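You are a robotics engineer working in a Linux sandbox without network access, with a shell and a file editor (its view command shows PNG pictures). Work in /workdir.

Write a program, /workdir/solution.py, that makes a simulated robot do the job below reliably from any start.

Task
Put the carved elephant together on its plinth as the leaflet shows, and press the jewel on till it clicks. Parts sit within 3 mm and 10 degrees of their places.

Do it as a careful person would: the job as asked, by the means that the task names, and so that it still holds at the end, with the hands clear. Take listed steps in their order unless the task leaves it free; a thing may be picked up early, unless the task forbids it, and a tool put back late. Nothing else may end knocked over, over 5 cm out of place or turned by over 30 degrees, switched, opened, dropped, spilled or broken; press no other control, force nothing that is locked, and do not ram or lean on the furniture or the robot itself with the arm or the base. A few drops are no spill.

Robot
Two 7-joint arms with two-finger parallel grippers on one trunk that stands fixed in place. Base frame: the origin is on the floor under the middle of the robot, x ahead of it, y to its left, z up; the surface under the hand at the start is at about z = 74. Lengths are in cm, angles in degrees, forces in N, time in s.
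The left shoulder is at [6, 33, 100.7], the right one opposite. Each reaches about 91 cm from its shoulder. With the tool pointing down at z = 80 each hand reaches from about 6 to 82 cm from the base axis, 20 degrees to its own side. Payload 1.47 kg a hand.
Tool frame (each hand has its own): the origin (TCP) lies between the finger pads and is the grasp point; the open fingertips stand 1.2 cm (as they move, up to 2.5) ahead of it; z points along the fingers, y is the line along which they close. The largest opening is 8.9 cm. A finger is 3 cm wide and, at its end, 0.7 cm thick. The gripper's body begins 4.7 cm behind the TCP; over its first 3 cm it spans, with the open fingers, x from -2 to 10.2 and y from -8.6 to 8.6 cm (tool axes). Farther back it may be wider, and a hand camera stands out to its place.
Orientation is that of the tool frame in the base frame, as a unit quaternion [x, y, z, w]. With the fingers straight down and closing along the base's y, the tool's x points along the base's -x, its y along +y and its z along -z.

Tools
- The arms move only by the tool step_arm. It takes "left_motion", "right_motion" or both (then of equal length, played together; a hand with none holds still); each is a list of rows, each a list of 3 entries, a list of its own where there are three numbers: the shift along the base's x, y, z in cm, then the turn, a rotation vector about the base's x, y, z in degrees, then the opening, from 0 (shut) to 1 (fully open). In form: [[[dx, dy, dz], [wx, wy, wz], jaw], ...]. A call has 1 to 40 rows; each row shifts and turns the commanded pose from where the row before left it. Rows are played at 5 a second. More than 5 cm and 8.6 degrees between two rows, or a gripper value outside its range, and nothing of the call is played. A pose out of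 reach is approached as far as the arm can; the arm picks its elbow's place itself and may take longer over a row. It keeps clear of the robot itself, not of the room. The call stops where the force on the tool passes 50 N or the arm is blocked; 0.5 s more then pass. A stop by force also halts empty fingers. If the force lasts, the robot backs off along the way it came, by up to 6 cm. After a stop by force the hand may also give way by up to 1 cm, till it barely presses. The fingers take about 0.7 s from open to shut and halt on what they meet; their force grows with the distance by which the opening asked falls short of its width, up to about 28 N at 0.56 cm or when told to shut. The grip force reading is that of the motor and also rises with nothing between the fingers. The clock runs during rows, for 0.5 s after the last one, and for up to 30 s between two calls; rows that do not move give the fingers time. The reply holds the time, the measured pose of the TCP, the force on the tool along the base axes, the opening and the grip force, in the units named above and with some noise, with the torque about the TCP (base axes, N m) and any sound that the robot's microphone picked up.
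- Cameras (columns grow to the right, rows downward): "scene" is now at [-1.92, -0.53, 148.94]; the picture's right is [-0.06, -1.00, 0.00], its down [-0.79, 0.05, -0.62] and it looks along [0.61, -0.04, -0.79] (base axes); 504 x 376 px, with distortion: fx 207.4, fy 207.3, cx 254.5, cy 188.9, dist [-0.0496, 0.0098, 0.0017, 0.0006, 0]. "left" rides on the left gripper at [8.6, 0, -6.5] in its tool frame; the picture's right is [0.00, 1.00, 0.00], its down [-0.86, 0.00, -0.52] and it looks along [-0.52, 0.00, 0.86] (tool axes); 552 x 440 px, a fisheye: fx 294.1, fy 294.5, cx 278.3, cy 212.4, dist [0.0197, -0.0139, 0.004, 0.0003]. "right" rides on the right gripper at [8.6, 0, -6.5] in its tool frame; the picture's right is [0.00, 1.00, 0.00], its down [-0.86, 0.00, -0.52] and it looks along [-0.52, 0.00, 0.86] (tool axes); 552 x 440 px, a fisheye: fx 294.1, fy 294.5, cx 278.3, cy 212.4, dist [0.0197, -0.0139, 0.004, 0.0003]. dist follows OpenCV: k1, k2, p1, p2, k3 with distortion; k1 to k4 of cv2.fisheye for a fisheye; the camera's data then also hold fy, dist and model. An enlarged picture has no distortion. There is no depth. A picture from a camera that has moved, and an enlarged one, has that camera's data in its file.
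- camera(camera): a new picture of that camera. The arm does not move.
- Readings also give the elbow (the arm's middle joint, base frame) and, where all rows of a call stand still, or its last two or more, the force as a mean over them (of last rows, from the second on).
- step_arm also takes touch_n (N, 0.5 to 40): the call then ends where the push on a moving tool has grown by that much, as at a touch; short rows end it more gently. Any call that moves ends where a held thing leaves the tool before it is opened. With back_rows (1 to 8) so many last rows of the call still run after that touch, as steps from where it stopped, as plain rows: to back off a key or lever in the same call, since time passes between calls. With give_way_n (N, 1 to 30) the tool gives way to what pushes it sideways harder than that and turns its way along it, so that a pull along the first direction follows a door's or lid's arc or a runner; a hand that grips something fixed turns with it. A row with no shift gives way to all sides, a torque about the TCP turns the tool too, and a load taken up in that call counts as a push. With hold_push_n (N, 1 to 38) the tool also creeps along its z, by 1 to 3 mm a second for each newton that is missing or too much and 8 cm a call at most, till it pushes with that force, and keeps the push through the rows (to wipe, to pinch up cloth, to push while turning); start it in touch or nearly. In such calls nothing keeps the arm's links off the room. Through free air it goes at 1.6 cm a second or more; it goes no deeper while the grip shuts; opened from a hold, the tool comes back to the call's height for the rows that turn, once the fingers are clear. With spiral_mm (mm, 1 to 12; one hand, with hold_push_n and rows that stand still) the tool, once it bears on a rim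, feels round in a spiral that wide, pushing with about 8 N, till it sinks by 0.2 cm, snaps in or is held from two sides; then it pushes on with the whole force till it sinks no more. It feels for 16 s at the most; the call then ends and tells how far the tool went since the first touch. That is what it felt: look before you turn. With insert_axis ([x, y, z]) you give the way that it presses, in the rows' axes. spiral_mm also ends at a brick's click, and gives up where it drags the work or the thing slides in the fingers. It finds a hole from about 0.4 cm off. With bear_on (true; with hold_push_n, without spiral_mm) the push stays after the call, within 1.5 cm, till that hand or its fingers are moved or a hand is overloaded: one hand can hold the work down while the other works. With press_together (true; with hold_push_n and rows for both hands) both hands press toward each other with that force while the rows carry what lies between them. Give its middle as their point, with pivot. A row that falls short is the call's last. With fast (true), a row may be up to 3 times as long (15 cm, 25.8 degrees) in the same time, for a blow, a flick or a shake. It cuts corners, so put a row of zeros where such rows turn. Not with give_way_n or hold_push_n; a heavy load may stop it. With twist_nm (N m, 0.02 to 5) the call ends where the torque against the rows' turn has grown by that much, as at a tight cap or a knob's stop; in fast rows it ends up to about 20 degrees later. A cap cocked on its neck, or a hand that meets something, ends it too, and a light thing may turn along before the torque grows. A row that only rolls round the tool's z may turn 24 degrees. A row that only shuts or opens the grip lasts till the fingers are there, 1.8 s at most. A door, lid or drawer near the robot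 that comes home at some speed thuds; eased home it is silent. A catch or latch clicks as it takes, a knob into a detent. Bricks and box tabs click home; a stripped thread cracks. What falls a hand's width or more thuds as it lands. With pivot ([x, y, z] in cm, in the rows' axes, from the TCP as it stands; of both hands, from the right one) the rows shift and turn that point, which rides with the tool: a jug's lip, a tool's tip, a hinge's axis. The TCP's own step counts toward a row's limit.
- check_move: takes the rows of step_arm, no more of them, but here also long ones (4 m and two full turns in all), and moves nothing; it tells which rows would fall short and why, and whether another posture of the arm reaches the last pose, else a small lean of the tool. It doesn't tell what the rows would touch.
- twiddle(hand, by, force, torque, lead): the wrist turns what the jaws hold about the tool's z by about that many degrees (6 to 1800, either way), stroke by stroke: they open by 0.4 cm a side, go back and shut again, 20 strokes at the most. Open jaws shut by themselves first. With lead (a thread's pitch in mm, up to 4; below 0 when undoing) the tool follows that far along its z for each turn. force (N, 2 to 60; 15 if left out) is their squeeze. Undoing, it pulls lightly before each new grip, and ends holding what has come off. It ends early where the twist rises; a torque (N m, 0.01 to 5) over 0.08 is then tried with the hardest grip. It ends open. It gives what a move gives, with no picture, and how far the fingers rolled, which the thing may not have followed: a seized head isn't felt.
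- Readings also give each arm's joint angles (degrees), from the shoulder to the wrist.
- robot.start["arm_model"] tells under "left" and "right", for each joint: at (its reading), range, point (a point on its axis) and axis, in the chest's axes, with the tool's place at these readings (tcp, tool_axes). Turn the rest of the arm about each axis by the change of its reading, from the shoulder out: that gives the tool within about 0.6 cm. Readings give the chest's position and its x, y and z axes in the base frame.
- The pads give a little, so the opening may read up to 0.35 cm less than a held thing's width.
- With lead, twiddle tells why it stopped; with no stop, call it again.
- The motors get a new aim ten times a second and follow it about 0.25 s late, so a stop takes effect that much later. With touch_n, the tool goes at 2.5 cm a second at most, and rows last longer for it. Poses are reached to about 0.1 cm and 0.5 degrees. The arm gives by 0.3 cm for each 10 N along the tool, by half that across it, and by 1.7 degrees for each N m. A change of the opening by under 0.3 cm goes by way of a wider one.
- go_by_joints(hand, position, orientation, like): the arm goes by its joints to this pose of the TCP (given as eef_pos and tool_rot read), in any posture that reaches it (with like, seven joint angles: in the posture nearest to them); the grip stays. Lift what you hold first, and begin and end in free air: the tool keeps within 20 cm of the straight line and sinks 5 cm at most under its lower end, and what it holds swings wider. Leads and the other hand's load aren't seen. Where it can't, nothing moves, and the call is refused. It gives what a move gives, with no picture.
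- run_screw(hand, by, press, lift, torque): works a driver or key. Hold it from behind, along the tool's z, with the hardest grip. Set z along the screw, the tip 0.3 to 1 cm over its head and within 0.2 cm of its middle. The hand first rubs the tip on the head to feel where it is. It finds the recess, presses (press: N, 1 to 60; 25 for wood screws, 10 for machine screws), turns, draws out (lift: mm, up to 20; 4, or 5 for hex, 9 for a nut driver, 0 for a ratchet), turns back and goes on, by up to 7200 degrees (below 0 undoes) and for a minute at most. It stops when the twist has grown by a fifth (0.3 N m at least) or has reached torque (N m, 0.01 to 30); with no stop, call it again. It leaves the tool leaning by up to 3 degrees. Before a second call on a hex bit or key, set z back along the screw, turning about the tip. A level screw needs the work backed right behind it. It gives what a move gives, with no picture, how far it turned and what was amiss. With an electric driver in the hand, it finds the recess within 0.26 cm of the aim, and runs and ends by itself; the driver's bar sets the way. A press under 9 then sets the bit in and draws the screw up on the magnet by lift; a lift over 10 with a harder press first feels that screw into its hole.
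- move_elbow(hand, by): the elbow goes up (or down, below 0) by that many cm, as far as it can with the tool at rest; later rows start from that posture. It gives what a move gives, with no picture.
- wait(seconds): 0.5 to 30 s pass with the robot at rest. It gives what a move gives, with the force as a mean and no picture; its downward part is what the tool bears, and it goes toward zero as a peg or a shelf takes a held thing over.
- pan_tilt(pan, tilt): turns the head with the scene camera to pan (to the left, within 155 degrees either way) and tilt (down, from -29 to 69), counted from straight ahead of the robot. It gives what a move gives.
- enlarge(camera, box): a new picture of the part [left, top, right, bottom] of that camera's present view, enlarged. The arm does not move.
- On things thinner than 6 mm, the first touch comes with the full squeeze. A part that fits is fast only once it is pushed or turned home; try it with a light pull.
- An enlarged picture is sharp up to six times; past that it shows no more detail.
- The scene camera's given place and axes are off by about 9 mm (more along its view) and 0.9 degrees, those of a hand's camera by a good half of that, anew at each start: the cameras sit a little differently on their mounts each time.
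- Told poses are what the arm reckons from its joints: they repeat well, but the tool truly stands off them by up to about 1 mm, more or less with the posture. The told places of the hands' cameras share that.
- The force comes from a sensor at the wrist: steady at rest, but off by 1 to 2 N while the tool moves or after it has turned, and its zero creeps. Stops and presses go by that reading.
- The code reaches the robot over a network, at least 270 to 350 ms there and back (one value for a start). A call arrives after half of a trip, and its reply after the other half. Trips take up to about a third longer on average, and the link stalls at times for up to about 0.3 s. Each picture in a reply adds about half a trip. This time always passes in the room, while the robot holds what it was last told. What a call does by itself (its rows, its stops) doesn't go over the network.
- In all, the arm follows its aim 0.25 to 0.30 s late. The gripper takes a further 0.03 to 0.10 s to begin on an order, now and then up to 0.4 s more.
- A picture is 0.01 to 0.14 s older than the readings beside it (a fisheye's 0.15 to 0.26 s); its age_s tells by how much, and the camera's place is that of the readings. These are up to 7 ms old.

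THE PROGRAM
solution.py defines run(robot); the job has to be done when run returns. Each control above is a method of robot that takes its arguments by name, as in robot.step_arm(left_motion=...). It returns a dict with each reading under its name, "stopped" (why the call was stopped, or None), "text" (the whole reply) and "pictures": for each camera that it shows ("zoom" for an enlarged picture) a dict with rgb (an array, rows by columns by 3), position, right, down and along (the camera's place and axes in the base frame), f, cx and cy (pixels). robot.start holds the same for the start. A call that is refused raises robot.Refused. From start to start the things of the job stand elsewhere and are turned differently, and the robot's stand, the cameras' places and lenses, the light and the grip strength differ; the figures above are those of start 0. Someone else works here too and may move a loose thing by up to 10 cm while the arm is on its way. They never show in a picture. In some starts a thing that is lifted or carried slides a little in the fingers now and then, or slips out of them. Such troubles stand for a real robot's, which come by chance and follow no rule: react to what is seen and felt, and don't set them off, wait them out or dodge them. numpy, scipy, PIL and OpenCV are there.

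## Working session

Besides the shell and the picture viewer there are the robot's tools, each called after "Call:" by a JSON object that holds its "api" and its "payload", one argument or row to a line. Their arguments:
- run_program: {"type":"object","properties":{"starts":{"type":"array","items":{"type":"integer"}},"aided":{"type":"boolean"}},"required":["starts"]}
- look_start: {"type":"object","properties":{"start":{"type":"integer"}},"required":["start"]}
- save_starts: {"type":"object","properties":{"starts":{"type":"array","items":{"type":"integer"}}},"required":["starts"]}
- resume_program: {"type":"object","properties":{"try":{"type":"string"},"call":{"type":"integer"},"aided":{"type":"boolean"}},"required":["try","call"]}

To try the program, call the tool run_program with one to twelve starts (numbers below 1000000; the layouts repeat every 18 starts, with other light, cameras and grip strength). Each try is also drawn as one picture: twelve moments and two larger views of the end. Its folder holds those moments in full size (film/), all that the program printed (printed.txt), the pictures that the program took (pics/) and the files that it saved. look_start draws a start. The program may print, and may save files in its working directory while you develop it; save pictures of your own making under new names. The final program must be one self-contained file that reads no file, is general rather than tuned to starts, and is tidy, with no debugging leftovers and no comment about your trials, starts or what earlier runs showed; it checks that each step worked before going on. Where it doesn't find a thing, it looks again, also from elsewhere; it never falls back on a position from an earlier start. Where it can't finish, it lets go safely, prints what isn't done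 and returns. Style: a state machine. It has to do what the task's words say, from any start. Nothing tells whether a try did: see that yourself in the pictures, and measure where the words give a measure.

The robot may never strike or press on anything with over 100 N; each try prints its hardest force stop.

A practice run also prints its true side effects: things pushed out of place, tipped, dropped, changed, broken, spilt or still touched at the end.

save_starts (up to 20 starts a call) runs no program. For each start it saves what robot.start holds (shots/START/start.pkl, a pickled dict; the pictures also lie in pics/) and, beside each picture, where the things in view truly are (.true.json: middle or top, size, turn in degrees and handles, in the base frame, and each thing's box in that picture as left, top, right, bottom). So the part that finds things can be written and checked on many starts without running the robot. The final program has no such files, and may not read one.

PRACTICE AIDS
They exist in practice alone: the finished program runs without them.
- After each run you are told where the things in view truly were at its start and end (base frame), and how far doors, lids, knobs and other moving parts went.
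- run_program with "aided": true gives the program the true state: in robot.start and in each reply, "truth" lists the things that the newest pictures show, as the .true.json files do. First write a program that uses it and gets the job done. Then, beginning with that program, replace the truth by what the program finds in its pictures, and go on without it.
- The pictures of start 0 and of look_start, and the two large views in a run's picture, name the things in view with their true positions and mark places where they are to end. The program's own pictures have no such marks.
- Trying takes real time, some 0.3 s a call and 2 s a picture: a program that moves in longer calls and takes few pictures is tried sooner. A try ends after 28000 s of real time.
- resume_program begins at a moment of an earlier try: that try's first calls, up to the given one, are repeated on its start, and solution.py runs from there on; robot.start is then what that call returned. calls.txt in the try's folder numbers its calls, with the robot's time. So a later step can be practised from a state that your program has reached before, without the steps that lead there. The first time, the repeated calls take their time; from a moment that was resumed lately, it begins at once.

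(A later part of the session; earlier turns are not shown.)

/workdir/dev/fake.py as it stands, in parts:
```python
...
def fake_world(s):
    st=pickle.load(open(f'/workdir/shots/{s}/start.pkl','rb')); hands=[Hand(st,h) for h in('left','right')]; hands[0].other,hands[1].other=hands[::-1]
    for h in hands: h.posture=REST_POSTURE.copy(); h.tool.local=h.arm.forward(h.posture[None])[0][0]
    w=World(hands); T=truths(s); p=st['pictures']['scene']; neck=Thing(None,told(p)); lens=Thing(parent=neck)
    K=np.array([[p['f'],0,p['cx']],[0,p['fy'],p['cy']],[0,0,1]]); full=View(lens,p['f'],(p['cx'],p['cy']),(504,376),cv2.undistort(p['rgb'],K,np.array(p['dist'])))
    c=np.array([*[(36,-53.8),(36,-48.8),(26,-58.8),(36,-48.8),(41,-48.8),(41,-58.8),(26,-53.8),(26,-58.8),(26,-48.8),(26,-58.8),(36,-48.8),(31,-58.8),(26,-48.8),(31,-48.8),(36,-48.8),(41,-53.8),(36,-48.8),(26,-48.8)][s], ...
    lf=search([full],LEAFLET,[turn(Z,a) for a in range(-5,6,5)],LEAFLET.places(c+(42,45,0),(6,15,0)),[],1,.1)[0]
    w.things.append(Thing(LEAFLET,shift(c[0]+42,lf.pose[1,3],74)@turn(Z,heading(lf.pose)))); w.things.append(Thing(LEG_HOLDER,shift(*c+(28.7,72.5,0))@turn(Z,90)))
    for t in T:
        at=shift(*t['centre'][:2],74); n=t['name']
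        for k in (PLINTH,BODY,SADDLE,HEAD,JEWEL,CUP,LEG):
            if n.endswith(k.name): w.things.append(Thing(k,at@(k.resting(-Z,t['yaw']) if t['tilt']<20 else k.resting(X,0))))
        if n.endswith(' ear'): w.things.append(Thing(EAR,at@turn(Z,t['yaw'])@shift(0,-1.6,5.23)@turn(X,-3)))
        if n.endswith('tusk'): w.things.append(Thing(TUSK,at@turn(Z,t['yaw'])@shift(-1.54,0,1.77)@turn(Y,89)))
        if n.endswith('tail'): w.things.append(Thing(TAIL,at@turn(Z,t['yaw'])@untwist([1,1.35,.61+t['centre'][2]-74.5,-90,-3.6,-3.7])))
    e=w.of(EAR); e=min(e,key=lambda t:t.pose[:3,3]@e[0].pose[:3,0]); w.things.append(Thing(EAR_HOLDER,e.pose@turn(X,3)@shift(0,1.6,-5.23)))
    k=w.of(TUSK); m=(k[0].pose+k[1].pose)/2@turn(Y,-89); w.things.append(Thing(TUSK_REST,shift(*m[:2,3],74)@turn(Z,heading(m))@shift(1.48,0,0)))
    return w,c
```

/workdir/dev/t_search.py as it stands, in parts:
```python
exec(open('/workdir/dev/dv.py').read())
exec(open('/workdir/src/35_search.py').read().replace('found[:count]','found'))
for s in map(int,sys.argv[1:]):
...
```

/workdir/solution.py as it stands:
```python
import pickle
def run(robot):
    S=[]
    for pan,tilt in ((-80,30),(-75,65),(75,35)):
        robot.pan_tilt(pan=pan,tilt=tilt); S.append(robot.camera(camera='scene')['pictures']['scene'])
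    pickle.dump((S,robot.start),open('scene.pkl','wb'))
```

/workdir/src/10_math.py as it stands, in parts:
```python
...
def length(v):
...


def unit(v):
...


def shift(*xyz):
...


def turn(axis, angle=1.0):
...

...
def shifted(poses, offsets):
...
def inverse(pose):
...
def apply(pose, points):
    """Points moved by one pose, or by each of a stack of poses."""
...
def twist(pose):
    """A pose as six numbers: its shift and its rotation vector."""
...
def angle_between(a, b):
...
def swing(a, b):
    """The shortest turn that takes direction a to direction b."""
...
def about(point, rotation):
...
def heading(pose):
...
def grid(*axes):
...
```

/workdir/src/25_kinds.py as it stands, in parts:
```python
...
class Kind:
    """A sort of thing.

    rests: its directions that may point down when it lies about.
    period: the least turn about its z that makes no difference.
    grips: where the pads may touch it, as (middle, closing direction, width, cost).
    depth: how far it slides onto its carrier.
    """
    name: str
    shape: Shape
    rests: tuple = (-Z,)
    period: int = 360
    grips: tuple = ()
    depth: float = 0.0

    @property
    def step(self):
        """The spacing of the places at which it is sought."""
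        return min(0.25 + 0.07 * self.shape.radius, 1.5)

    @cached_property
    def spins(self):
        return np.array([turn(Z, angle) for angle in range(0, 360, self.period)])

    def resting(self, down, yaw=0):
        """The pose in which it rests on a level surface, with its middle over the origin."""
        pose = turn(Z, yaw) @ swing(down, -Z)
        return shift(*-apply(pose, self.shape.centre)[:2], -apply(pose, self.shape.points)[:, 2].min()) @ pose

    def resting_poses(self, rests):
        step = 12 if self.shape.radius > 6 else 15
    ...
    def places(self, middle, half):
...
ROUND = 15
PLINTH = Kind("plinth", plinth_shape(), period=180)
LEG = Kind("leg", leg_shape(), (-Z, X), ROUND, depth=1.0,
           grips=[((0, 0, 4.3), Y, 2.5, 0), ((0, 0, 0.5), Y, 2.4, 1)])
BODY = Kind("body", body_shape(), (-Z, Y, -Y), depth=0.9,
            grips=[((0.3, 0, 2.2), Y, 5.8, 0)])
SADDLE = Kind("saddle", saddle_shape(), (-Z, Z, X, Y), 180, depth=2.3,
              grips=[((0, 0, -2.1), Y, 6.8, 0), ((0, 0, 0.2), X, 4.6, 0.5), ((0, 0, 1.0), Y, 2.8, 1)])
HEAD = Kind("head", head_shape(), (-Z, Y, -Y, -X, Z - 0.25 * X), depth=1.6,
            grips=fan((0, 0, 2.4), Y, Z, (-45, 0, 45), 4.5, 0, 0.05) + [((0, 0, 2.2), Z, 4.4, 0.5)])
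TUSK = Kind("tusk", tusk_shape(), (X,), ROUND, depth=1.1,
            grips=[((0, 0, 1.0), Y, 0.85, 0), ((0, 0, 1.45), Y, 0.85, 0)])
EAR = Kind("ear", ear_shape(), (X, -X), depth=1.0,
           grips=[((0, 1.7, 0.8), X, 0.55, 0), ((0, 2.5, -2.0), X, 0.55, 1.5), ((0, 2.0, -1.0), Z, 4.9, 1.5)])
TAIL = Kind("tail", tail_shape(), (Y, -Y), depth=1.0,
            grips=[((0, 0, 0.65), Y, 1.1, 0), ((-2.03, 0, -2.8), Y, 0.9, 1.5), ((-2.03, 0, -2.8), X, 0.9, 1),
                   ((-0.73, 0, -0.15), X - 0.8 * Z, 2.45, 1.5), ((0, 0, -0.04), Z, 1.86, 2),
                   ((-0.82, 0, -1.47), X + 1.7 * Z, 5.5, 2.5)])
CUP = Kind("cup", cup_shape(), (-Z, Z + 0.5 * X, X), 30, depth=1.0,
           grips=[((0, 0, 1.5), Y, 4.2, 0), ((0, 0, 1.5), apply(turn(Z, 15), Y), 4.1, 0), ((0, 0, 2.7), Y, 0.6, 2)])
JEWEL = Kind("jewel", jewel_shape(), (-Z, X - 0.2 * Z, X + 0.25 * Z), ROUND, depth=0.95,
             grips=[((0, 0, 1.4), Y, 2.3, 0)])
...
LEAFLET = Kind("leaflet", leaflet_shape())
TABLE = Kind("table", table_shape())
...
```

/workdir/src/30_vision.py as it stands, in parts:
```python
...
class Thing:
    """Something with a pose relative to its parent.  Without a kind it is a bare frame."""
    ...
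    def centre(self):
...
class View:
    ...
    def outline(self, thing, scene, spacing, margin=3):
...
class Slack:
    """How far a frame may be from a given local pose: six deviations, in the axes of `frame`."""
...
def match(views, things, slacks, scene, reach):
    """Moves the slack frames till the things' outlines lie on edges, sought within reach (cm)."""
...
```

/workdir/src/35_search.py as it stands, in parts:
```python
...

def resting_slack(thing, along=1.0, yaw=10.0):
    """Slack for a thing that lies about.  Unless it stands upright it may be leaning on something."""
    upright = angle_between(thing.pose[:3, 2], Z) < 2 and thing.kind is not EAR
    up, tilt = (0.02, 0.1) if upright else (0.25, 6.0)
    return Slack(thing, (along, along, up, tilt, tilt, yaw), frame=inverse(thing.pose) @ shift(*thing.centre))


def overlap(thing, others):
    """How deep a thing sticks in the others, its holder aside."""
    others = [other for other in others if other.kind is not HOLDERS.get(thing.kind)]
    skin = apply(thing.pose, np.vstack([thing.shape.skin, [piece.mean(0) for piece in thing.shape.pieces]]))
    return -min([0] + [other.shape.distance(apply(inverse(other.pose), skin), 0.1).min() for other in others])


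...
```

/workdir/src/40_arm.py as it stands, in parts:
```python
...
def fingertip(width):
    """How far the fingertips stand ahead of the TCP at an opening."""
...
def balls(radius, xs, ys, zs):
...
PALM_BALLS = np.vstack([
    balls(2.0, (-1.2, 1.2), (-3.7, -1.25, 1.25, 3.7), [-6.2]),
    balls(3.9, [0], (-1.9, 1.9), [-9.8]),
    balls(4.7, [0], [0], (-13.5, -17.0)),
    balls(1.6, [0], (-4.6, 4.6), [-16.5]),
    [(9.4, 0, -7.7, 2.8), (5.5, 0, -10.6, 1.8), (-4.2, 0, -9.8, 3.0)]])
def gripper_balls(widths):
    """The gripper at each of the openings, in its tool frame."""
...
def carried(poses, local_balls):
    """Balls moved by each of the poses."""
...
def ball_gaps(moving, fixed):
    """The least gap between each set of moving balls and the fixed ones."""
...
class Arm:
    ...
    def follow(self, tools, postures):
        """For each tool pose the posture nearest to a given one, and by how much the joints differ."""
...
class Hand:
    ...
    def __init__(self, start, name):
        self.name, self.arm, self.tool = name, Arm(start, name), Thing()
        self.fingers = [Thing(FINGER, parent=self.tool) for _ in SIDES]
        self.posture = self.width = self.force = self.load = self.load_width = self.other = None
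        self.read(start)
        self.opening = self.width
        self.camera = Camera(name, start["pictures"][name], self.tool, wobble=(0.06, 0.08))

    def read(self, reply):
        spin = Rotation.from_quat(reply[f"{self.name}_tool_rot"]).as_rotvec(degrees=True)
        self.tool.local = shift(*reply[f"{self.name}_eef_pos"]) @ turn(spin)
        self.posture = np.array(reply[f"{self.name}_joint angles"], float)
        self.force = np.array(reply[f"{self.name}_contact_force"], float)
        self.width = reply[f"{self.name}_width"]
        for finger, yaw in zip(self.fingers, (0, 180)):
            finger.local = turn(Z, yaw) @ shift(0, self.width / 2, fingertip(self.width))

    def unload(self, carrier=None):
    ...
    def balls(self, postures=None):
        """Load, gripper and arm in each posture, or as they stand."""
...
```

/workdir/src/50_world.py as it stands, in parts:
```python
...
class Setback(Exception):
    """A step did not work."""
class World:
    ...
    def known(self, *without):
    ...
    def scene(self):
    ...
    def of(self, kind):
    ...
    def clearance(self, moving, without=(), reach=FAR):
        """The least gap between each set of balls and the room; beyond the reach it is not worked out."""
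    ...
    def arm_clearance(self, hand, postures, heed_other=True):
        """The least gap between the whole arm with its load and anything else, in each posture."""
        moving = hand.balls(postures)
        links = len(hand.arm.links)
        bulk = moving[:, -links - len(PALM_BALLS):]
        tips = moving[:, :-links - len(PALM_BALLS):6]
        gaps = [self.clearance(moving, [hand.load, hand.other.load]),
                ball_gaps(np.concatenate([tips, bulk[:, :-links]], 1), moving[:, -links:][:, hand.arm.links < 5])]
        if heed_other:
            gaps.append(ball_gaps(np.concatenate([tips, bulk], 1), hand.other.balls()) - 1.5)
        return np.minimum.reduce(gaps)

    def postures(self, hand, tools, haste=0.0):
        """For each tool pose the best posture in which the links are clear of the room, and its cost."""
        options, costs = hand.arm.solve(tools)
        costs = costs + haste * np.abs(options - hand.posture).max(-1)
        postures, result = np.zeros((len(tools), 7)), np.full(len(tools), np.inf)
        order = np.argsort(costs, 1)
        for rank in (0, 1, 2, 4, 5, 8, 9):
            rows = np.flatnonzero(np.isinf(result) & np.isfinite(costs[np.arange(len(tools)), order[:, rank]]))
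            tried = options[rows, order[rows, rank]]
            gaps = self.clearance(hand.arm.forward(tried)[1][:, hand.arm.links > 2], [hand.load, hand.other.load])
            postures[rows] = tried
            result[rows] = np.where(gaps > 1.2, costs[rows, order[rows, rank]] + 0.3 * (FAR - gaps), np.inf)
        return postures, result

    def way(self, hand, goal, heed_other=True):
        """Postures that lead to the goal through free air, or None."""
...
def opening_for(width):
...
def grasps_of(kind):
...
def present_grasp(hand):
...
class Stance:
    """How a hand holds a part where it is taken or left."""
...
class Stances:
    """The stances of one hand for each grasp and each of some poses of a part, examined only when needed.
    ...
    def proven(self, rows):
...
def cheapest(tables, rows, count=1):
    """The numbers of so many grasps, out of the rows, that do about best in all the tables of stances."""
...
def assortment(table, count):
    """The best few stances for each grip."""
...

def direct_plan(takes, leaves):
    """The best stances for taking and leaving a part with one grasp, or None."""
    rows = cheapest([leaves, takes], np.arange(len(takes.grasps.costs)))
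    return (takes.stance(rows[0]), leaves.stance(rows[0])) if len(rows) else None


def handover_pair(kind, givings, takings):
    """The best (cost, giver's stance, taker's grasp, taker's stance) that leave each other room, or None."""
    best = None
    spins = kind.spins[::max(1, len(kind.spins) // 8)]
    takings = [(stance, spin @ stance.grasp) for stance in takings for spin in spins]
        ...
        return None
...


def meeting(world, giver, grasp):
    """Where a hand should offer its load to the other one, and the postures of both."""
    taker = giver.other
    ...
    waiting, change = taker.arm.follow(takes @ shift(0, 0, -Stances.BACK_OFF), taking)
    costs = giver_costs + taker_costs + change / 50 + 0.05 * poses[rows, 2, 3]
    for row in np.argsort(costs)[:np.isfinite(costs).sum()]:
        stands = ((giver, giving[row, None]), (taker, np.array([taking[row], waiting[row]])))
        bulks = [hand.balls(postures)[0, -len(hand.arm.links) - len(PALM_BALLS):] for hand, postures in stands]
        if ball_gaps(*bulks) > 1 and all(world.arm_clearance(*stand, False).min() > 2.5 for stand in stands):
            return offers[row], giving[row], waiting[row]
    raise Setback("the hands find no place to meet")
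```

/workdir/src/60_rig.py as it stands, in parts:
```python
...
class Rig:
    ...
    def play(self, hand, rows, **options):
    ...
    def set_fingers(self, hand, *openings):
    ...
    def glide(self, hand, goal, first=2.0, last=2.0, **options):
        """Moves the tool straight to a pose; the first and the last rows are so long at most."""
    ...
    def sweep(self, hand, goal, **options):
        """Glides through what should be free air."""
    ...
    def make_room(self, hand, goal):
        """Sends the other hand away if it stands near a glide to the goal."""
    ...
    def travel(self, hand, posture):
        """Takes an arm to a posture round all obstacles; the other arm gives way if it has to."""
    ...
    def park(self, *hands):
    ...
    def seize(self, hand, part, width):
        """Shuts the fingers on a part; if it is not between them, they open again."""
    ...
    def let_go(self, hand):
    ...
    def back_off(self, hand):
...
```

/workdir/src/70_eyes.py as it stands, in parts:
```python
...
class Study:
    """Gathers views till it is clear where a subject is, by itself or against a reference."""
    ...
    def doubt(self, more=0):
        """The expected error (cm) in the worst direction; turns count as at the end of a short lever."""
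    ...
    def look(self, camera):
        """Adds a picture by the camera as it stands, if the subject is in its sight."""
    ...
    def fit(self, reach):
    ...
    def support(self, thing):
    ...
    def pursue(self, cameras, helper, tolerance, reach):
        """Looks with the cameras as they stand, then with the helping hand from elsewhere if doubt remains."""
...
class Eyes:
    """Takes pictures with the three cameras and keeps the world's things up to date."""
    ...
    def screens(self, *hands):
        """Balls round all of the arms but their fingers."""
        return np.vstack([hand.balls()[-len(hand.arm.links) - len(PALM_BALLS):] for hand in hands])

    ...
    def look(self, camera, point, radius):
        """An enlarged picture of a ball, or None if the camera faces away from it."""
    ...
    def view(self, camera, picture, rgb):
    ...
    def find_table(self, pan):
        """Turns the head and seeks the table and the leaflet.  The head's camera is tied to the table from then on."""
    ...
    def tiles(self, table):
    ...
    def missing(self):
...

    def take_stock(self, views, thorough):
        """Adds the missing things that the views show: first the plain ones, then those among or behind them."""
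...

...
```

```bash
cd /workdir && export OMP_NUM_THREADS=1 OPENBLAS_NUM_THREADS=1 && cat > src/80_job.py <<'E'
# ----------------------------------------------------------- state machine

class State(Enum):
    SURVEY = auto()       # find the table and what is on it
    CALIBRATE = auto()    # find how the cameras sit
    CHOOSE = auto()       # take up the leaflet's next step
    SEEK = auto()         # look again for whatever is not where it was
    LOCATE = auto()       # look closely at the part
    PLAN = auto()         # choose hand and grasp
    APPROACH = auto()     # hover over the part and see that it is still there
    PICK = auto()
    ROUTE = auto()        # see whether this grasp will do for the seat
    HAND_OVER = auto()
    SET_DOWN = auto()     # lay the part where it can be gripped better
    CARRY = auto()
    ALIGN = auto()
    INSERT = auto()
    PRESS = auto()        # the jewel, till it clicks
    VERIFY = auto()       # see that the part is home before letting go
    RELEASE = auto()
    FINAL_CHECK = auto()
    RECOVER = auto()
    GIVE_UP = auto()
    DONE = auto()


@dataclass(eq=False)
class Step:
    """One seat on the elephant, and the part that is in it."""
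    name: str
    kind: Kind
    carrier: "Step"
    local: np.ndarray
    part: Thing = None
    setbacks: int = 0

    @property
    def seat(self):
        return self.carrier.part.pose @ self.local

    @property
    def outlet(self):
        return self.seat[:3, 2] * (self.kind.depth + 0.9)

    def nearest_seat(self, part):
        """The seat, turned as the part's symmetry allows to be most like the part's pose."""
        local = inverse(self.seat) @ part.pose
        yaw = heading(swing(local[:3, 2], Z) @ local)
        return self.seat @ turn(Z, yaw if self.kind.period == ROUND else self.kind.period * round(yaw / self.kind.period))

    def error(self, part):
        """How far a part is beside its seat, above it, and turned from it."""
        six = twist(inverse(self.nearest_seat(part)) @ part.pose)
        return length(six[:2]), six[2], length(six[3:])


def leaflet_steps(plinth, shoulder):
    """The steps in the leaflet's order; the legs farthest from a shoulder go in first."""
    mirror = np.diag([1, -1, 1, 1])
    base = Step("plinth", PLINTH, None, np.eye(4), plinth)
    holes = sorted(LEG_HOLES, key=lambda hole: -length(apply(plinth.pose, hole) - shoulder))
    legs = [Step(f"leg {k + 1}", LEG, base, shift(*hole + PLINTH_TOP * Z)) for k, hole in enumerate(holes)]
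    body = Step("body", BODY, base, shift(0, 0, PLINTH_TOP + LEG_TOP))
    saddle = Step("saddle", SADDLE, body, shift(0, 0, BACK_TOP))
    head = Step("head", HEAD, body, shift(*NECK))
    cup = Step("cup", CUP, body, shift(0, 0, BACK_TOP + SADDLE_TOP))
    return [base, *legs, body, saddle, head,
            Step("left tusk", TUSK, head, TUSK_SOCKET),
            Step("right tusk", TUSK, head, mirror @ TUSK_SOCKET @ mirror),
            Step("left ear", EAR, head, shift(*EAR_SLOT)),
            Step("right ear", EAR, head, mirror @ shift(*EAR_SLOT) @ mirror @ turn(Z, 180)),
            Step("tail", TAIL, body, shift(*RUMP)),
            cup, Step("jewel", JEWEL, cup, shift(0, 0, CUP_TOP))]


def held_slack(hand):
    """A held part can slide and swivel between the pads."""
    part = hand.load
    slack = Slack(part, (0.3, 0.1, 0.3, 2.5, 6, 2.5), frame=inverse(part.local) @ shift(0, 0, 1.5))
    return slack


class Job:
    PATIENCE = 9

    def __init__(self, robot):
        self.rig = Rig(robot)
        self.world, self.eyes = self.rig.world, Eyes(self.rig)
        self.steps, self.step = [], Step("survey", TABLE, None, np.eye(4))
        self.part = self.hand = self.study = self.stance = self.grasp = None
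        self.exits, self.stances = [], {}
        self.state = State.SURVEY

    def run(self):
        while self.state is not State.DONE:
            try:
                self.state = getattr(self, self.state.name.lower())()
            except Setback as setback:
                print(f"{self.step.name}: {setback}")
                self.step.setbacks += 1
                self.state = State.RECOVER if self.step.setbacks < self.PATIENCE else State.GIVE_UP

    # What the states share.

    def built(self):
        return [step.part for step in self.steps if step.part]

    def built_slacks(self):
        """The plinth may have been nudged, and every joint has a little play."""
        return [resting_slack(self.steps[0].part, 0.4, 3)] + [
            Slack(step.part, (0.03, 0.03, 0.03, 0.5, 0.5, 0.01 if step.kind.period == ROUND else 1.5),
                  inverse(step.part.parent.pose) @ step.nearest_seat(step.part)) for step in self.steps[1:] if step.part]

    def study_seat(self, radius):
        point = (self.step.seat[:3, 3] + self.part.pose[:3, 3]) / 2
        return Study(self.eyes, self.part, [held_slack(self.hand)] + self.built_slacks(), point,
                     radius + 0.5 * self.part.shape.radius, self.step.carrier.part)

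    def cameras(self):
        return [self.eyes.head] + [hand.camera for hand in self.rig.hands]

    def seat_stances(self, hand, grasps):
        return Stances(self.world, hand, self.part, grasps, self.step.seat @ self.part.kind.spins, self.step.outlet)

    def leaves(self, hand):
        if hand not in self.stances:
            self.stances[hand] = self.seat_stances(hand, grasps_of(self.part.kind))
        return self.stances[hand]

    def takes(self, hand, pose):
        return Stances(self.world, hand, self.part, grasps_of(self.part.kind), pose @ self.part.kind.spins, 2 * Z)

    def hands_by_nearness(self, point):
        return sorted(self.rig.hands, key=lambda hand: length(hand.arm.shoulder - point))

    def hover(self, hand, pose, posture):
        postures, change = hand.arm.follow(pose[None], posture)
        if np.isinf(change[0]):
            raise Setback("the place is out of reach")
        self.rig.travel(hand, postures[0])

    def reach_in(self, hand, goal):
        """Takes the open fingers round the part, feeling for anything in their way."""
        self.rig.make_room(hand, goal)
        self.exits = [(hand, hand.tool.pose)]
        self.rig.sweep(hand, goal @ shift(0, 0, -4.5))
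        if self.rig.glide(hand, goal, last=0.08, touch_n=3.5)["stopped"]:
            if length(hand.tool.pose[:3, 3] - goal[:3, 3]) > 0.25:
                raise Setback("the fingers met something on their way to the part")
            self.rig.glide(hand, hand.tool.pose @ shift(0, 0, -0.05))

    # The states.

    def survey(self):
        for hand in self.rig.hands:
            self.rig.follow(hand, [REST_POSTURE])
        views = self.eyes.find_table(pan=(-5, -12, 2)[self.step.setbacks % 3])
        self.eyes.take_stock(views, thorough=False)
        if self.eyes.missing():
            self.eyes.take_stock(views, thorough=True)
        if not self.world.of(PLINTH):
            raise Setback("the plinth is not in sight")
        return State.CALIBRATE

    def calibrate(self):
        self.eyes.calibrate()
        plinth, (left, right) = self.world.of(PLINTH)[0], self.rig.hands
        if plinth.pose[:3, 0] @ (plinth.centre - right.arm.shoulder) < 0:
            plinth.local = plinth.local @ turn(Z, 180)
        self.steps = leaflet_steps(plinth, left.arm.shoulder)
        return State.CHOOSE

    def choose(self):
        waiting = [step for step in self.steps if not step.part]
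        if not waiting:
            return State.FINAL_CHECK
        self.step, self.stances = waiting[0], {}
        loose = sorted((thing for thing in self.world.of(self.step.kind) if thing not in self.built()),
                       key=lambda thing: thing.centre[0])
        if not loose:
            raise Setback("the part is not in sight")
        self.part = loose[self.step.setbacks % len(loose)]
        return State.LOCATE

    def seek(self):
        self.rig.park(*[hand for hand in self.rig.hands if not hand.load])
        views = self.eyes.tiles(self.world.table)
        self.eyes.review(views)
        self.eyes.take_stock(views, thorough=True)
        return State.ROUTE if self.hand and self.hand.load else State.CHOOSE

    def locate(self):
        part = self.part
        self.study = Study(self.eyes, part, [resting_slack(part)], part.centre, part.shape.radius + 2)
        self.study.pursue(self.cameras(), self.hands_by_nearness(part.centre)[0], 0.16, 0.8)
        if self.study.support(part)[0] < 0.5:
            raise Setback("the part is not where it was")
        return State.PLAN

    def plan(self):
        hands = self.hands_by_nearness(self.part.centre)
        takes = {hand: self.takes(hand, self.part.pose) for hand in hands}
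        plans = []
        for hand in hands:
            if not plans or plans[0][0] > 4.5:
                plans += [(take.cost + leave.cost, take) for take, leave in direct_plans(takes[hand], self.leaves(hand))]
        if not plans:
            givings = {hand: assortment(takes[hand], 12) for hand in hands}
            plans = [(take.cost + 20, take) for hand in hands for take in givings[hand]]
            for hand in hands:
                if givings[hand] and self.part.kind.passable:
                    pair = handover_pair(self.part.kind, givings[hand], assortment(self.leaves(hand.other), 30))
                    plans += [pair[:2]] if pair else []
        if not plans:
            raise Setback("neither hand can get at the part")
        self.stance = min(plans, key=lambda plan: plan[0])[1]
        self.hand, self.grasp = self.stance.hand, inverse(self.part.pose) @ self.stance.tool
        return State.APPROACH

    def approach(self):
        hand, part, study = self.hand, self.part, self.study
        self.rig.set_fingers(hand, self.stance.opening)
        self.hover(hand, self.stance.tool @ shift(0, 0, -Stances.BACK_OFF), self.stance.posture)
        earlier = len(study.views)
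        for camera in (hand.camera, self.eyes.head):
            if len(study.views) == earlier:
                study.look(camera)
        study.fit(0.5)
        score, share = support(study.views[earlier:], part, self.world.scene())
        if share > 0 and score < 0.45:
            raise Setback("the part is not where it was")
        return State.PICK

    def pick(self):
        hand = self.hand
        self.reach_in(hand, self.part.pose @ self.grasp)
        self.rig.seize(hand, self.part, self.stance.width)
        above = shifted(hand.tool.pose, (2 + Stances.LIFT) * Z)
        self.exits = [(hand, above)]
        self.rig.make_room(hand, above)
        self.rig.sweep(hand, above, first=0.2)
        self.exits = []
        return State.ROUTE

    def route(self):
        hand, part = self.hand, self.part
        table = self.seat_stances(hand, present_grasp(hand))
        if len(cheapest([table], np.arange(1))):
            self.stance = table.stance(0)
            return State.CARRY
        held = Stance(hand, part.pose, inverse(part.local), hand.width, hand.posture, 0)
        pair = part.kind.passable and handover_pair(part.kind, [held], assortment(self.leaves(hand.other), 30))
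        if not pair:
            return State.SET_DOWN
        self.grasp, self.stance = pair[2:]
        return State.HAND_OVER

    def hand_over(self):
        giver, taker, part = self.hand, self.hand.other, self.part
        self.rig.set_fingers(taker, self.stance.opening)
        for hand, posture in zip((giver, taker), meeting(self.world, giver, self.grasp)):
            self.rig.travel(hand, posture)
        study = Study(self.eyes, part, [held_slack(giver)], part.centre, part.shape.radius + 1.5)
        if study.pursue(self.cameras(), None, 0, 0.6).support(part)[0] < 0.5:
            raise Setback("the part has shifted in the fingers")
        self.reach_in(taker, part.pose @ self.grasp)
        self.rig.seize(taker, part, self.stance.width)
        self.hand, giver.load = taker, None
        self.exits = [(giver, giver.tool.pose @ shift(0, 0, -Stances.BACK_OFF))]
        self.rig.let_go(giver)
        self.rig.back_off(giver)
        self.exits = []
        return State.ROUTE

    def set_down(self):
        hand, part = self.hand, self.part
        best = None
        for stance in itertools.islice(resting_stances(self.world, hand), 8):
            plans = [plan for taker in self.hands_by_nearness(self.step.seat[:3, 3])
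                     for plan in direct_plans(self.takes(taker, stance.rest), self.leaves(taker))]
            cost = stance.cost + min([take.cost + leave.cost for take, leave in plans], default=20)
            best = min(best or (cost, stance), (cost, stance), key=lambda option: option[0])
            if plans:
                break
        if best is None:
            raise Setback("there is no place to set the part down")
        stance = best[1]
        above = shifted(stance.tool, (2 + Stances.LIFT) * Z)
        self.hover(hand, above, stance.posture)
        self.rig.make_room(hand, stance.tool)
        self.exits = [(hand, above)]
        self.rig.glide(hand, shifted(stance.tool, -0.5 * Z), last=0.05, touch_n=3)
        if hand.tool.pose[2, 3] > stance.tool[2, 3] + 1:
            raise Setback("the part met something before the table")
        self.rig.glide(hand, shifted(hand.tool.pose, 0.05 * Z))
        hand.unload().put(stance.rest, self.world.table)
        self.rig.let_go(hand)
        self.rig.back_off(hand)
        self.exits = []
        return State.LOCATE

    def carry(self):
        hand, step = self.hand, self.step
        self.hover(hand, shifted(self.stance.tool, step.outlet + Stances.LIFT * Z), self.stance.posture)
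        study = self.study_seat(7).pursue([hand.camera, self.eyes.head], None, 0, 0.7)
        for thing in (self.part, step.carrier.part):
            score, share = study.support(thing)
            if score < 0.4 and share > 0.3:
                raise Setback(f"the {thing.kind.name} is not where it was")
        self.exits = [(hand, hand.tool.pose)]
        goal = shifted(step.nearest_seat(self.part), step.outlet) @ inverse(self.part.local)
        self.rig.make_room(hand, shifted(goal, -step.outlet))
        self.rig.sweep(hand, goal, last=0.3, touch_n=4)
        self.exits.append((hand, goal))
        return State.ALIGN

    def align(self):
        hand, step = self.hand, self.step
        for _ in range(4):
            self.study_seat(3).pursue(self.cameras(), hand.other, 0.05, 0.5)
            goal = shifted(step.nearest_seat(self.part), step.outlet)
            miss = twist(inverse(goal) @ self.part.pose)
            self.rig.sweep(hand, goal @ inverse(self.part.local), last=0.3)
            if length(miss[:2]) < 0.15 and length(miss[3:]) < 2.5:
                return State.INSERT
        raise Setback("the part does not come into line with its seat")

    def insert(self):
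        hand, step = self.hand, self.step
        self.rig.glide(hand, shifted(hand.tool.pose, -step.outlet - 0.3 * unit(step.outlet)), 0.1, 0.1, touch_n=4)
        proud = step.error(self.part)[1]
        if step.kind is JEWEL and proud < 0.6:
            return State.PRESS
        if proud > 0.2:
            raise Setback(f"the part stopped {proud:.1f} cm short of its seat")
        return State.VERIFY

    def press(self):
        for force in (15, 25, 35):
            reply = self.rig.glide(self.hand, shifted(self.hand.tool.pose, -1.5 * Z), 0.06, 0.06, touch_n=force)
            if "click" in reply["text"]:
                return State.VERIFY
        raise Setback("the jewel did not click")

    def verify(self):
        study = self.study_seat(3).pursue(self.cameras(), None, 0, 0.5)
        aside, proud, turned = self.step.error(self.part)
        if aside > 0.2 or proud > 0.2 or turned > 7 or study.support(self.part)[0] < 0.4:
            raise Setback("the part is not seen in its seat")
        return State.RELEASE

    def release(self):
        hand, step = self.hand, self.step
        step.part = hand.unload(step.carrier.part)
        self.exits = [(hand, hand.tool.pose @ shift(0, 0, -Stances.BACK_OFF))]
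        self.rig.let_go(hand)
        self.rig.back_off(hand)
        self.exits = []
        return State.CHOOSE

    def final_check(self):
        self.rig.park(*self.rig.hands)
        return State.DONE

    def recover(self):
        while self.exits:
            hand, pose = self.exits.pop()
            self.rig.glide(hand, pose, first=0.2)
        if not self.steps:
            return State.SURVEY
        return State.ROUTE if self.hand and self.hand.load else State.SEEK

    def give_up(self):
        print("Not done:", ", ".join(step.name for step in self.steps if not step.part) or "everything")
        return State.DONE


def run(robot):
    Job(robot).run()
E
python3 - <<'E'
s=open('src/50_world.py').read()
s=s.replace('''    @property
    def opening(self):
        return opening_for(self.width)
''','''    @property
    def opening(self):
        return opening_for(self.width)

    @property
    def tool(self):
        return self.part_pose @ self.grasp
''')
a=s.index("def direct_plan"); b=s.index("def handover_pair")
s=s[:a]+'''def direct_plans(takes, leaves):
    """The best pair of stances for taking and leaving a part with one grasp, if there is one."""
    rows = cheapest([leaves, takes], np.arange(len(takes.grasps.costs)))
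    return [(takes.stance(row), leaves.stance(row)) for row in rows]


'''+s[b:]
s=s.replace('''"""Where a hand should offer its load to the other one, and the postures of both."""''','''"""The posture in which a hand should offer its load, and the one in which the other hand should wait."""''')
s=s.replace("return offers[row], giving[row], waiting[row]","return giving[row], waiting[row]")
s=s.replace('''    costs = giver_costs + taker_costs + change / 50''','''    change += giver.arm.follow(offers @ shift(0, 0, -Stances.BACK_OFF), giving)[1]
    costs = giver_costs + taker_costs + change / 50''')
s=s.rstrip()+'''


def resting_stances(world, hand):
    """Stances for laying a hand's load on open table within easy reach of both hands, the roomier places first."""
    part, table = hand.load, world.table.pose
    spots = apply(table, grid(np.arange(-24, 5, 2), np.arange(-30, 31, 2), [0]))
    room = world.clearance(np.insert(spots + 8 * Z, 3, 0, axis=1)[:, None], [part], 8)
    skins = np.vstack([apply(thing.pose, thing.shape.skin) for thing in world.known(part)[1:]])
    room = (cdist(spots[:, :2], skins[:, :2]) - 0.3 * (skins[:, 2] - table[2, 3])).min(1)
    merits = np.minimum(room, 7) - 0.12 * length((spots - (50, 0.3 * hand.arm.shoulder[1], 0))[:, :2])
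    merits[room < 0.7 * part.shape.radius] = -np.inf
    gripper = carried(inverse(part.local), gripper_balls([opening_for(hand.width)])[0])
    while np.isfinite(merits).any():
        spot = spots[merits.argmax()]
        merits[length(spots - spot) < 7] = -np.inf
        rests = np.array([shift(*spot) @ part.kind.resting(down, yaw) @ spin for down in part.kind.rests
                          for yaw in range(0, 360, 30) for spin in part.kind.spins])
        lowest = (carried(rests, gripper) @ (0, 0, 1, -1)).min(1) - spot[2]
        drops = np.maximum(0, 0.15 - lowest)
        rests, drops = (values[drops <= min(drops.min() + 0.05, 0.8)] for values in (rests, drops))
        if len(rests):
            options = Stances(world, hand, part, present_grasp(hand), shifted(rests, np.outer(drops, Z)), 2 * Z)
            if len(cheapest([options], np.arange(1))):
                stance = options.stance(0)
                stance.rest = rests[options.proven(0).argmin()]
                yield stance


'''
s=s.replace("    room = world.clearance(np.insert(spots + 8 * Z, 3, 0, axis=1)[:, None], [part], 8)\n","")
open('src/50_world.py','w').write(s)
s=open('src/35_search.py').read()
a=s.index("def resting_slack"); b=s.index("def overlap")
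s=s[:a]+'''def resting_slack(thing, along=1.0, yaw=10.0):
    """Slack for a thing that lies about.  Unless it stands upright it may be leaning on something."""
    axis, is_round = thing.pose[:3, 2], thing.kind.period == ROUND
    if angle_between(axis, Z) < 2 and thing.kind is not EAR:
        deviations = along, along, 0.02, 0.1, 0.1, 0.01 if is_round else yaw
    else:
        deviations = along, along, 0.25, 0.01 if is_round else 6.0, 6.0, yaw
    frame = shift(*thing.centre) @ turn(Z, np.degrees(np.arctan2(axis[1], axis[0])))
    return Slack(thing, deviations, frame=inverse(thing.pose) @ frame)


'''+s[b:]
open('src/35_search.py','w').write(s)
s=open('src/25_kinds.py').read()
s=s.replace('''    depth: how far it slides onto its carrier.
''','''    depth: how far it slides onto its carrier.
    passable: whether it has room for both hands at once.
''').replace('''    depth: float = 0.0
''','''    depth: float = 0.0
    passable: bool = True
''').replace("ROUND, depth=1.1,","ROUND, depth=1.1, passable=False,").replace("ROUND, depth=0.95,","ROUND, depth=0.95, passable=False,")
open('src/25_kinds.py','w').write(s)
s=open('src/70_eyes.py').read()
s=s.replace('''    def take_stock(''','''    def review(self, views):
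        """Strikes out the loose things that the views show to be gone from their places."""
        for thing in list(self.world.things):
            if thing.parent is self.world.table and thing.kind is not LEAFLET:
                match(views, [thing], [resting_slack(thing, 0.3, 3)], self.world.scene(), 0.5)
            score, share = support(views, thing, self.world.scene())
            if thing.parent is None or (thing.parent is self.world.table and share > 0.5 and score < 0.5):
                self.world.things.remove(thing)

    def take_stock(''')
open('src/70_eyes.py','w').write(s)
E
cat > dev/hook.py <<'E'


# ===================== development hook =====================
import builtins, pickle, time, os, glob, io, traceback, types
cv2.setNumThreads(1)
np.set_printoptions(suppress=True, precision=2, linewidth=220)
_LOG = open('log.txt', 'w'); _D = dict(calls=0, clock=0.0, pic=0, truth={}, job=None, t0=time.time())
def log(*a): builtins.print('%4d %6.1f' % (_D['calls'], _D['clock']), *a, file=_LOG, flush=True)
def print(*a): log('!!', *a); builtins.print(('%d ' % _D['calls'] + ' '.join(map(str, a)))[:110])
class _Robot:
    def __init__(s, r): s._r = r; s.start = r.start; s.Refused = r.Refused
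    def __getattr__(s, name):
        def call(**kw):
            try: r = getattr(s._r, name)(**kw)
            except s._r.Refused as e: log('REFUSED', name, e); raise
            _D['calls'] += 1; _D['clock'] = r.get('clock', _D['clock'])
            if r.get('truth'): _D['truth'] = r['truth']
            h = kw.get('hand') or next((k[:-7] for k in kw if k.endswith('_motion')), None)
            if h:
                heard = [l for l in r['text'].split('\n') if any(w in l for w in ('sound', 'heard', 'click', 'thud'))]
                extra = 'dq %.0f' % np.abs(np.subtract(kw['like'], r[h + '_joint angles'])).max() if 'like' in kw else 'rows %d %s' % (len(kw[h + '_motion']), {k: v for k, v in kw.items() if not k.endswith('_motion')} or '')
                log('   ', name[:4], h[0], np.array(r[h + '_eef_pos']), 'F', r[h + '_contact_force'], 'w', r[h + '_width'], 'q', np.round(r[h + '_joint angles']).astype(int), extra, (r['stopped'] or '')[:150], *heard)
            return r
        return call
def _draw(view, things, scene, size=330):
    sc = size / view.size[1]; im = cv2.resize((255 * (view.rgb[..., ::-1] / 255) ** .7).astype(np.uint8), None, fx=sc, fy=sc, interpolation=cv2.INTER_AREA)
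    for k, t in enumerate(things):
        for p in (view.outline(t, scene, 5 / sc).pixels + .5) * sc: im[int(p[1]), int(p[0])] = (0, 255, 0) if k == 0 else (255, 255, 0)
    cv2.putText(im, '%s %.2f/%.2f' % (view.camera.name, *view.support(things[0], scene)), (3, 12), 0, .42, (0, 255, 255), 1)
    return im
def _sheet(views, things, tag, size=330):
    if not views: return
    job = _D['job']; sc = job.world.scene(); ims = [_draw(v, things + [f for h in job.rig.hands for f in h.fingers], sc, size) for v in views]
    rows = [np.hstack(ims[k:k + 4]) for k in range(0, len(ims), 4)]; w = max(r.shape[1] for r in rows)
    cv2.imwrite('d%04d_%s.jpg' % (_D['calls'], tag), np.vstack([np.pad(r, ((0, 0), (0, w - r.shape[1]), (0, 0))) for r in rows]), [1, 92])
def _true(t):
    c = [x for x in _D['truth'] or [] if x['name'].endswith(t.kind.name)]
    if not c: return ''
    x = min(c, key=lambda x: length(t.centre - x['centre'])); return 'true-est %s yaw %s/%.0f tilt %s' % (x['centre'] - t.centre, x.get('yaw'), heading(t.pose), x.get('tilt'))
_fit = Study.fit
def _fit2(s, reach):
    before = s.subject.pose; r = _fit(s, reach); job = _D['job']
    log('  fit', s.subject.kind.name, [v.camera.name[0] for v in s.views], 'moved', twist(inverse(before) @ s.subject.pose), 'doubt %.3f' % s.doubt(), 'sup', np.array(s.support(s.subject)),
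        *(['ref', np.array(s.support(s.reference)), 'err', np.array(job.step.error(s.subject))] if s.reference else []), _true(s.subject))
    _sheet(s.views, [s.subject] + [t for t in s.things if t is not s.subject], job.state.name.lower() + '_' + s.subject.kind.name); return r
Study.fit = _fit2
_stock = Eyes.take_stock
def _stock2(s, views, *a, **k):
    old = list(s.world.things); r = _stock(s, views, *a, **k)
    log('  stock', ', '.join('%s %.2f %s' % (t.kind.name, t.score, t.centre[:2].round()) for t in s.world.things if t not in old), 'MISSING', [k.name for k in s.missing().elements()])
    _sheet(views, s.world.known(), 'stock', 376); return r
Eyes.take_stock = _stock2
_cal = Eyes.calibrate
def _cal2(s):
    views = _cal(s); w = s.world; _sheet(views[6:], w.of(PLINTH) + w.known(), 'cal')
    log('  cal table', twist(w.table.pose) - [*TABLE_HALF, 0, 0, 0], 'leaflet', twist(w.of(LEAFLET)[0].pose), 'plinth', twist(w.of(PLINTH)[0].pose), _true(w.of(PLINTH)[0]))
    for c in [s.head] + [h.camera for h in w.hands]: log('  lens', c.name, twist(inverse(c.mount) @ c.lens.local), [twist(v.wobble.local)[:3].round(2).tolist() for v in views[6:] if v.camera is c])
Eyes.calibrate = _cal2
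def _named(): return {k: v for k, v in globals().items() if isinstance(v, (type, Kind, Shape, types.FunctionType)) and getattr(v, '__module__', None) == __name__}
class _P(pickle.Pickler):
    def persistent_id(s, o):
        if isinstance(o, _Robot): return 'robot'
        if isinstance(o, State): return 'State.' + o.name
        return s.ids.get(id(o))
class _U(pickle.Unpickler):
    def persistent_load(s, n): return s.robot if n == 'robot' else eval(n)
def _save(job):
    if job.state.name in ('PICK', 'APPROACH', 'DONE'): return
    keep = job.study, job.stances; job.stances = {}
    if job.state.name != 'PLAN': job.study = None
    else:
        for v in job.study.views: v.__dict__.pop('colours', None)
    with open('s%04d_%s.pkl' % (_D['calls'], job.state.name), 'wb') as f:
        p = _P(f); N = _named(); p.ids = {id(v): k for k, v in N.items()}; p.ids.update({id(v.shape): k + '.shape' for k, v in N.items() if isinstance(v, Kind)}); p.dump(job)
    job.study, job.stances = keep
def _load(path, robot):
    u = _U(open(path, 'rb')); u.robot = robot; return u.load()
def _wrap(name):
    f = getattr(Job, name)
    def g(job):
        _D['job'] = job; _save(job); t = time.process_time(); log(name.upper(), job.step.name, '(real %.0f cpu %.0f)' % (time.time() - _D['t0'], t))
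        if STOP and (job.step.name, name.upper()) == STOP: return State.DONE
        r = f(job)
        if name in ('plan', 'route') and job.stance: s = job.stance; log('  stance', s.hand.name, 'cost %.1f tilt %.0f' % (s.cost, angle_between(s.tool[:3, 2], -Z)), 'tip', apply(s.grasp, [0, 0, fingertip(s.width)]), 'dir', s.grasp[:3, 2], 'q', s.posture.round())
        return r
    setattr(Job, name, g)
for _s in State:
    if _s is not State.DONE: _wrap(_s.name.lower())
def run(robot):
    robot = _Robot(robot)
    try:
        if RESUME: _D['calls'] = int(os.path.basename(RESUME)[1:5]); _load('/workdir/' + RESUME, robot).run()
        else: Job(robot).run()
    except Exception: log(traceback.format_exc()); raise
    log('END real %.0f cpu %.0f' % (time.time() - _D['t0'], time.process_time()))
E
cat > mk.sh <<'E'
#!/bin/bash
# mk.sh [resume pickle|-] [stop step] [stop state]: development build
cd /workdir; cat src/*.py dev/hook.py > solution.py
R=None; [ -n "$1" ] && [ "$1" != - ] && R="'$1'"; S=None; [ -n "$2" ] && S="('$2','$3')"
echo "RESUME=$R; STOP=$S" >> solution.py; python3 -m py_compile solution.py; rm -rf __pycache__
E
chmod +x mk.sh; ./mk.sh -
```

```text
(no output)
```

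Call:
{"api": "run_program", "payload": {
  "starts": [8],
  "aided": true
}}

```text
start 8: the program ran to its end; ended at 320 s after 144 calls; force stops 0; side effects: none; picture: runs/011_start8/film.png
truly, at the start (base frame, cm): oval plinth middle [51.1, 0.3, 74.9], turned -71.0 degrees; elephant leg middle [40.7, 18.1, 77.2], turned 21.0 degrees; elephant leg middle [31.0, -2.2, 77.2], turned -161.0 degrees; elephant leg middle [67.8, 29.1, 77.2], turned -9.0 degrees; elephant leg middle [39.9, -6.9, 77.2], turned -28.0 degrees; elephant body middle [36.2, 30.8, 77.9], turned 160.0 degrees; elephant head middle [62.0, -21.5, 77.0], turned -92.0 degrees; elephant ear middle [40.4, -16.2, 78.1], turned 86.0 degrees; elephant ear middle [39.9, -22.8, 78.1], turned 86.0 degrees; elephant tail middle [30.4, -37.2, 74.5], turned -66.0 degrees; wooden tusk middle [50.2, -40.3, 75.7], turned -101.0 degrees; wooden tusk middle [55.1, -41.2, 75.7], turned -101.0 degrees; saddle middle [36.7, 4.8, 76.2], turned -124.0 degrees; lotus cup middle [62.8, 0.4, 75.5], turned -166.0 degrees; flame jewel middle [53.9, -13.4, 75.7], turned -25.0 degrees; ear holder middle [39.9, -22.8, 76.6], turned -94.0 degrees
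truly, at the end (base frame, cm): oval plinth middle [51.1, 0.3, 74.9], turned -71.0 degrees; elephant leg middle [40.7, 18.1, 77.2], turned 21.0 degrees; elephant leg middle [31.0, -2.2, 77.2], turned -161.0 degrees; elephant leg middle [67.8, 29.1, 77.2], turned -9.0 degrees; elephant leg middle [39.9, -6.9, 77.2], turned -28.0 degrees; elephant body middle [36.2, 30.8, 77.9], turned 160.0 degrees; elephant head middle [62.0, -21.5, 77.0], turned -92.0 degrees; elephant ear middle [40.4, -16.2, 78.1], turned 86.0 degrees; elephant ear middle [39.9, -22.8, 78.1], turned 86.0 degrees; elephant tail middle [30.4, -37.2, 74.5], turned -66.0 degrees; wooden tusk middle [50.2, -40.3, 75.7], turned -101.0 degrees; wooden tusk middle [55.1, -41.2, 75.7], turned -101.0 degrees; saddle middle [36.7, 4.8, 76.2], turned -124.0 degrees; lotus cup middle [62.8, 0.4, 75.5], turned -166.0 degrees; flame jewel middle [53.9, -13.4, 75.7], turned -25.0 degrees; ear holder middle [39.9, -22.8, 76.6], turned -94.0 degrees
16 survey: the left camera got no good views of the plinth
32 survey: the left camera got no good views of the plinth
48 survey: the left camera got no good views of the plinth
64 survey: the left camera got no good views of the plinth
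80 survey: the left camera got no good views of the plinth
96 survey: the left camera got no good views of the plinth
112 survey: the left camera got no good views of the plinth
128 survey: the left camera got no good views of the plinth
144 survey: the left camera got no good views of the plinth
144 Not done: everything
```

```bash
cd /workdir && export OMP_NUM_THREADS=1 OPENBLAS_NUM_THREADS=1 && head -12 runs/011_start8/log.txt; ls runs/011_start8 | head -30 | tr '\n' ' '; cat > dev/ld.py <<'E'
exec(open('/workdir/dev/dv.py').read())
os.chdir('/workdir/v'); exec(open('/workdir/dev/hook.py').read()); RESUME=STOP=None; print=builtins.print; _LOG=sys.stdout
def load(p):
    j=_load(sorted(glob.glob('/workdir/runs/'+p+'*.pkl'))[0],None); _D['job']=j; return j
_save=lambda j:None
E
python3 - <<'E'
exec(open('/workdir/dev/ld.py').read())
j=load('011_start8/s0010'); w=j.world; h=w.hands[0]
q=REST_POSTURE[None]; print(w.arm_clearance(h,q)); m=h.balls(q); print(w.clearance(m),twist(w.table.pose)); print([round(float(w.clearance(m[:,k:k+1])[0]),1) for k in range(m.shape[1]-20,m.shape[1])])
E
```

```text
   0    0.0 SURVEY survey (real 0 cpu 1)
   1    3.8     go_b l [ 41.1   25.11 115.87] F [-2.0, 1.4, -0.1] w 8.89 q [-40 -27  37 104  16  98  -1] dq 2 
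   2    8.2     go_b r [ 41.16 -25.1  115.82] F [4.5, 1.8, 7.8] w 8.89 q [-39 -27  37 104  16  98  -1] dq 1 
  10    9.6   stock plinth 0.77 [53. -0.], saddle 0.88 [38.  4.], body 0.87 [38. 30.], head 0.81 [ 63. -22.], leg 0.92 [70. 28.], leg 0.86 [33. -3.], leg 0.85 [42. 17.], leg 0.84 [41. -8.], jewel 0.89 [ 55. -14.], cup 0.96 [64. -0.], ear holder 0.90 [ 41. -23.], leg holder 0.95 [61. 22.], tusk rest 0.90 [ 54. -42.], ear 0.78 [ 41. -24.], tusk 0.87 [ 52. -41.], tusk 0.80 [ 57. -42.], tail 0.96 [ 32. -38.] MISSING ['ear']
  10    9.6   stock ear 0.74 [ 43. -16.] MISSING []
  10    9.6 CALIBRATE survey (real 36 cpu 24)
  16    9.6 !! survey: the left camera got no good views of the plinth
  16    9.6 RECOVER survey (real 52 cpu 25)
  16    9.6 SURVEY survey (real 52 cpu 25)
  17   41.6     go_b l [ 41.08  25.09 115.87] F [-1.9, 1.7, 0.0] w 8.89 q [-38 -26  36 104  15  98   0] dq 0 
  18   42.7     go_b r [ 41.16 -25.13 115.81] F [4.5, 1.6, 7.4] w 8.89 q [-37 -26  35 104  15  98   0] dq 1 
  26   44.2   stock plinth 0.76 [53. -1.], saddle 0.87 [38.  4.], body 0.87 [38. 30.], head 0.79 [ 63. -23.], leg 0.88 [69. 28.], leg 0.86 [32. -3.], leg 0.85 [41. -8.], leg 0.83 [42. 17.], jewel 0.90 [ 55. -14.], cup 0.97 [64. -1.], ear holder 0.90 [ 41. -24.], leg holder 0.96 [60. 22.], tusk rest 0.91 [ 54. -42.], ear 0.81 [ 41. -24.], tusk 0.86 [ 56. -42.], tail 0.97 [ 32. -38.], ear 0.67 [ 42. -17.], tusk 0.70 [ 52. -41.] MISSING []
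calls.txt d0010_stock.jpg d0026_stock.jpg d0042_stock.jpg d0058_stock.jpg d0074_stock.jpg d0090_stock.jpg d0106_stock.jpg d0122_stock.jpg d0138_stock.jpg film film.png log.txt pics printed.txt s0000_SURVEY.pkl s0010_CALIBRATE.pkl s0016_RECOVER.pkl s0016_SURVEY.pkl s0026_CALIBRATE.pkl s0032_RECOVER.pkl s0032_SURVEY.pkl s0042_CALIBRATE.pkl s0048_RECOVER.pkl s0048_SURVEY.pkl s0058_CALIBRATE.pkl s0064_RECOVER.pkl s0064_SURVEY.pkl s0074_CALIBRATE.pkl s0080_RECOVER.pkl [-1.22]
[-1.22] [59.28 -4.34 74.    0.    0.   -0.22]
[3.0, 3.0, -1.2, 3.0, 3.0, 3.0, 3.0, 3.0, 3.0, 3.0, 3.0, 3.0, 3.0, 3.0, 3.0, 3.0, 3.0, 3.0, 3.0, 3.0]
```

```bash
cd /workdir && export OMP_NUM_THREADS=1 OPENBLAS_NUM_THREADS=1 && python3 - <<'E'
s=open('src/50_world.py').read()
a=s.index("        moving = hand.balls(postures)\n"); b=s.index("    def postures(")
s=s[:a]+'''        tips, palm, links = np.split(hand.balls(postures), [-hand.bulk, -len(hand.arm.links)], axis=1)
        gripper = np.concatenate([tips[:, ::6], palm], 1)
        gaps = [self.clearance(np.concatenate([tips, palm, links[:, hand.arm.links > 2]], 1),
                               [hand.load, hand.other.load]),
                ball_gaps(gripper, links[:, hand.arm.links < 5])]
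        if heed_other:
            gaps.append(ball_gaps(np.concatenate([gripper, links], 1), hand.other.balls()) - 1.5)
        return np.minimum.reduce(gaps)

'''+s[b:]
s=s.replace("[0, -len(hand.arm.links) - len(PALM_BALLS):]","[0, -hand.bulk:]").replace("for rank in (0, 1, 2, 4, 5, 8, 9):","for rank in (0, 1, 2, 3, 4, 6, 8, 11, 15):")
open('src/50_world.py','w').write(s)
s=open('src/40_arm.py').read()
s=s.replace('''        self.fingers = [Thing(FINGER''','''        self.bulk = len(PALM_BALLS) + len(self.arm.links)
        self.fingers = [Thing(FINGER''')
open('src/40_arm.py','w').write(s)
s=open('src/70_eyes.py').read().replace("[-len(hand.arm.links) - len(PALM_BALLS):]","[-hand.bulk:]"); open('src/70_eyes.py','w').write(s)
s=open('dev/hook.py').read().replace("def run(robot):\n","Job.PATIENCE = 3\ndef run(robot):\n"); open('dev/hook.py','w').write(s)
E
./mk.sh -
```

```text
(no output)
```

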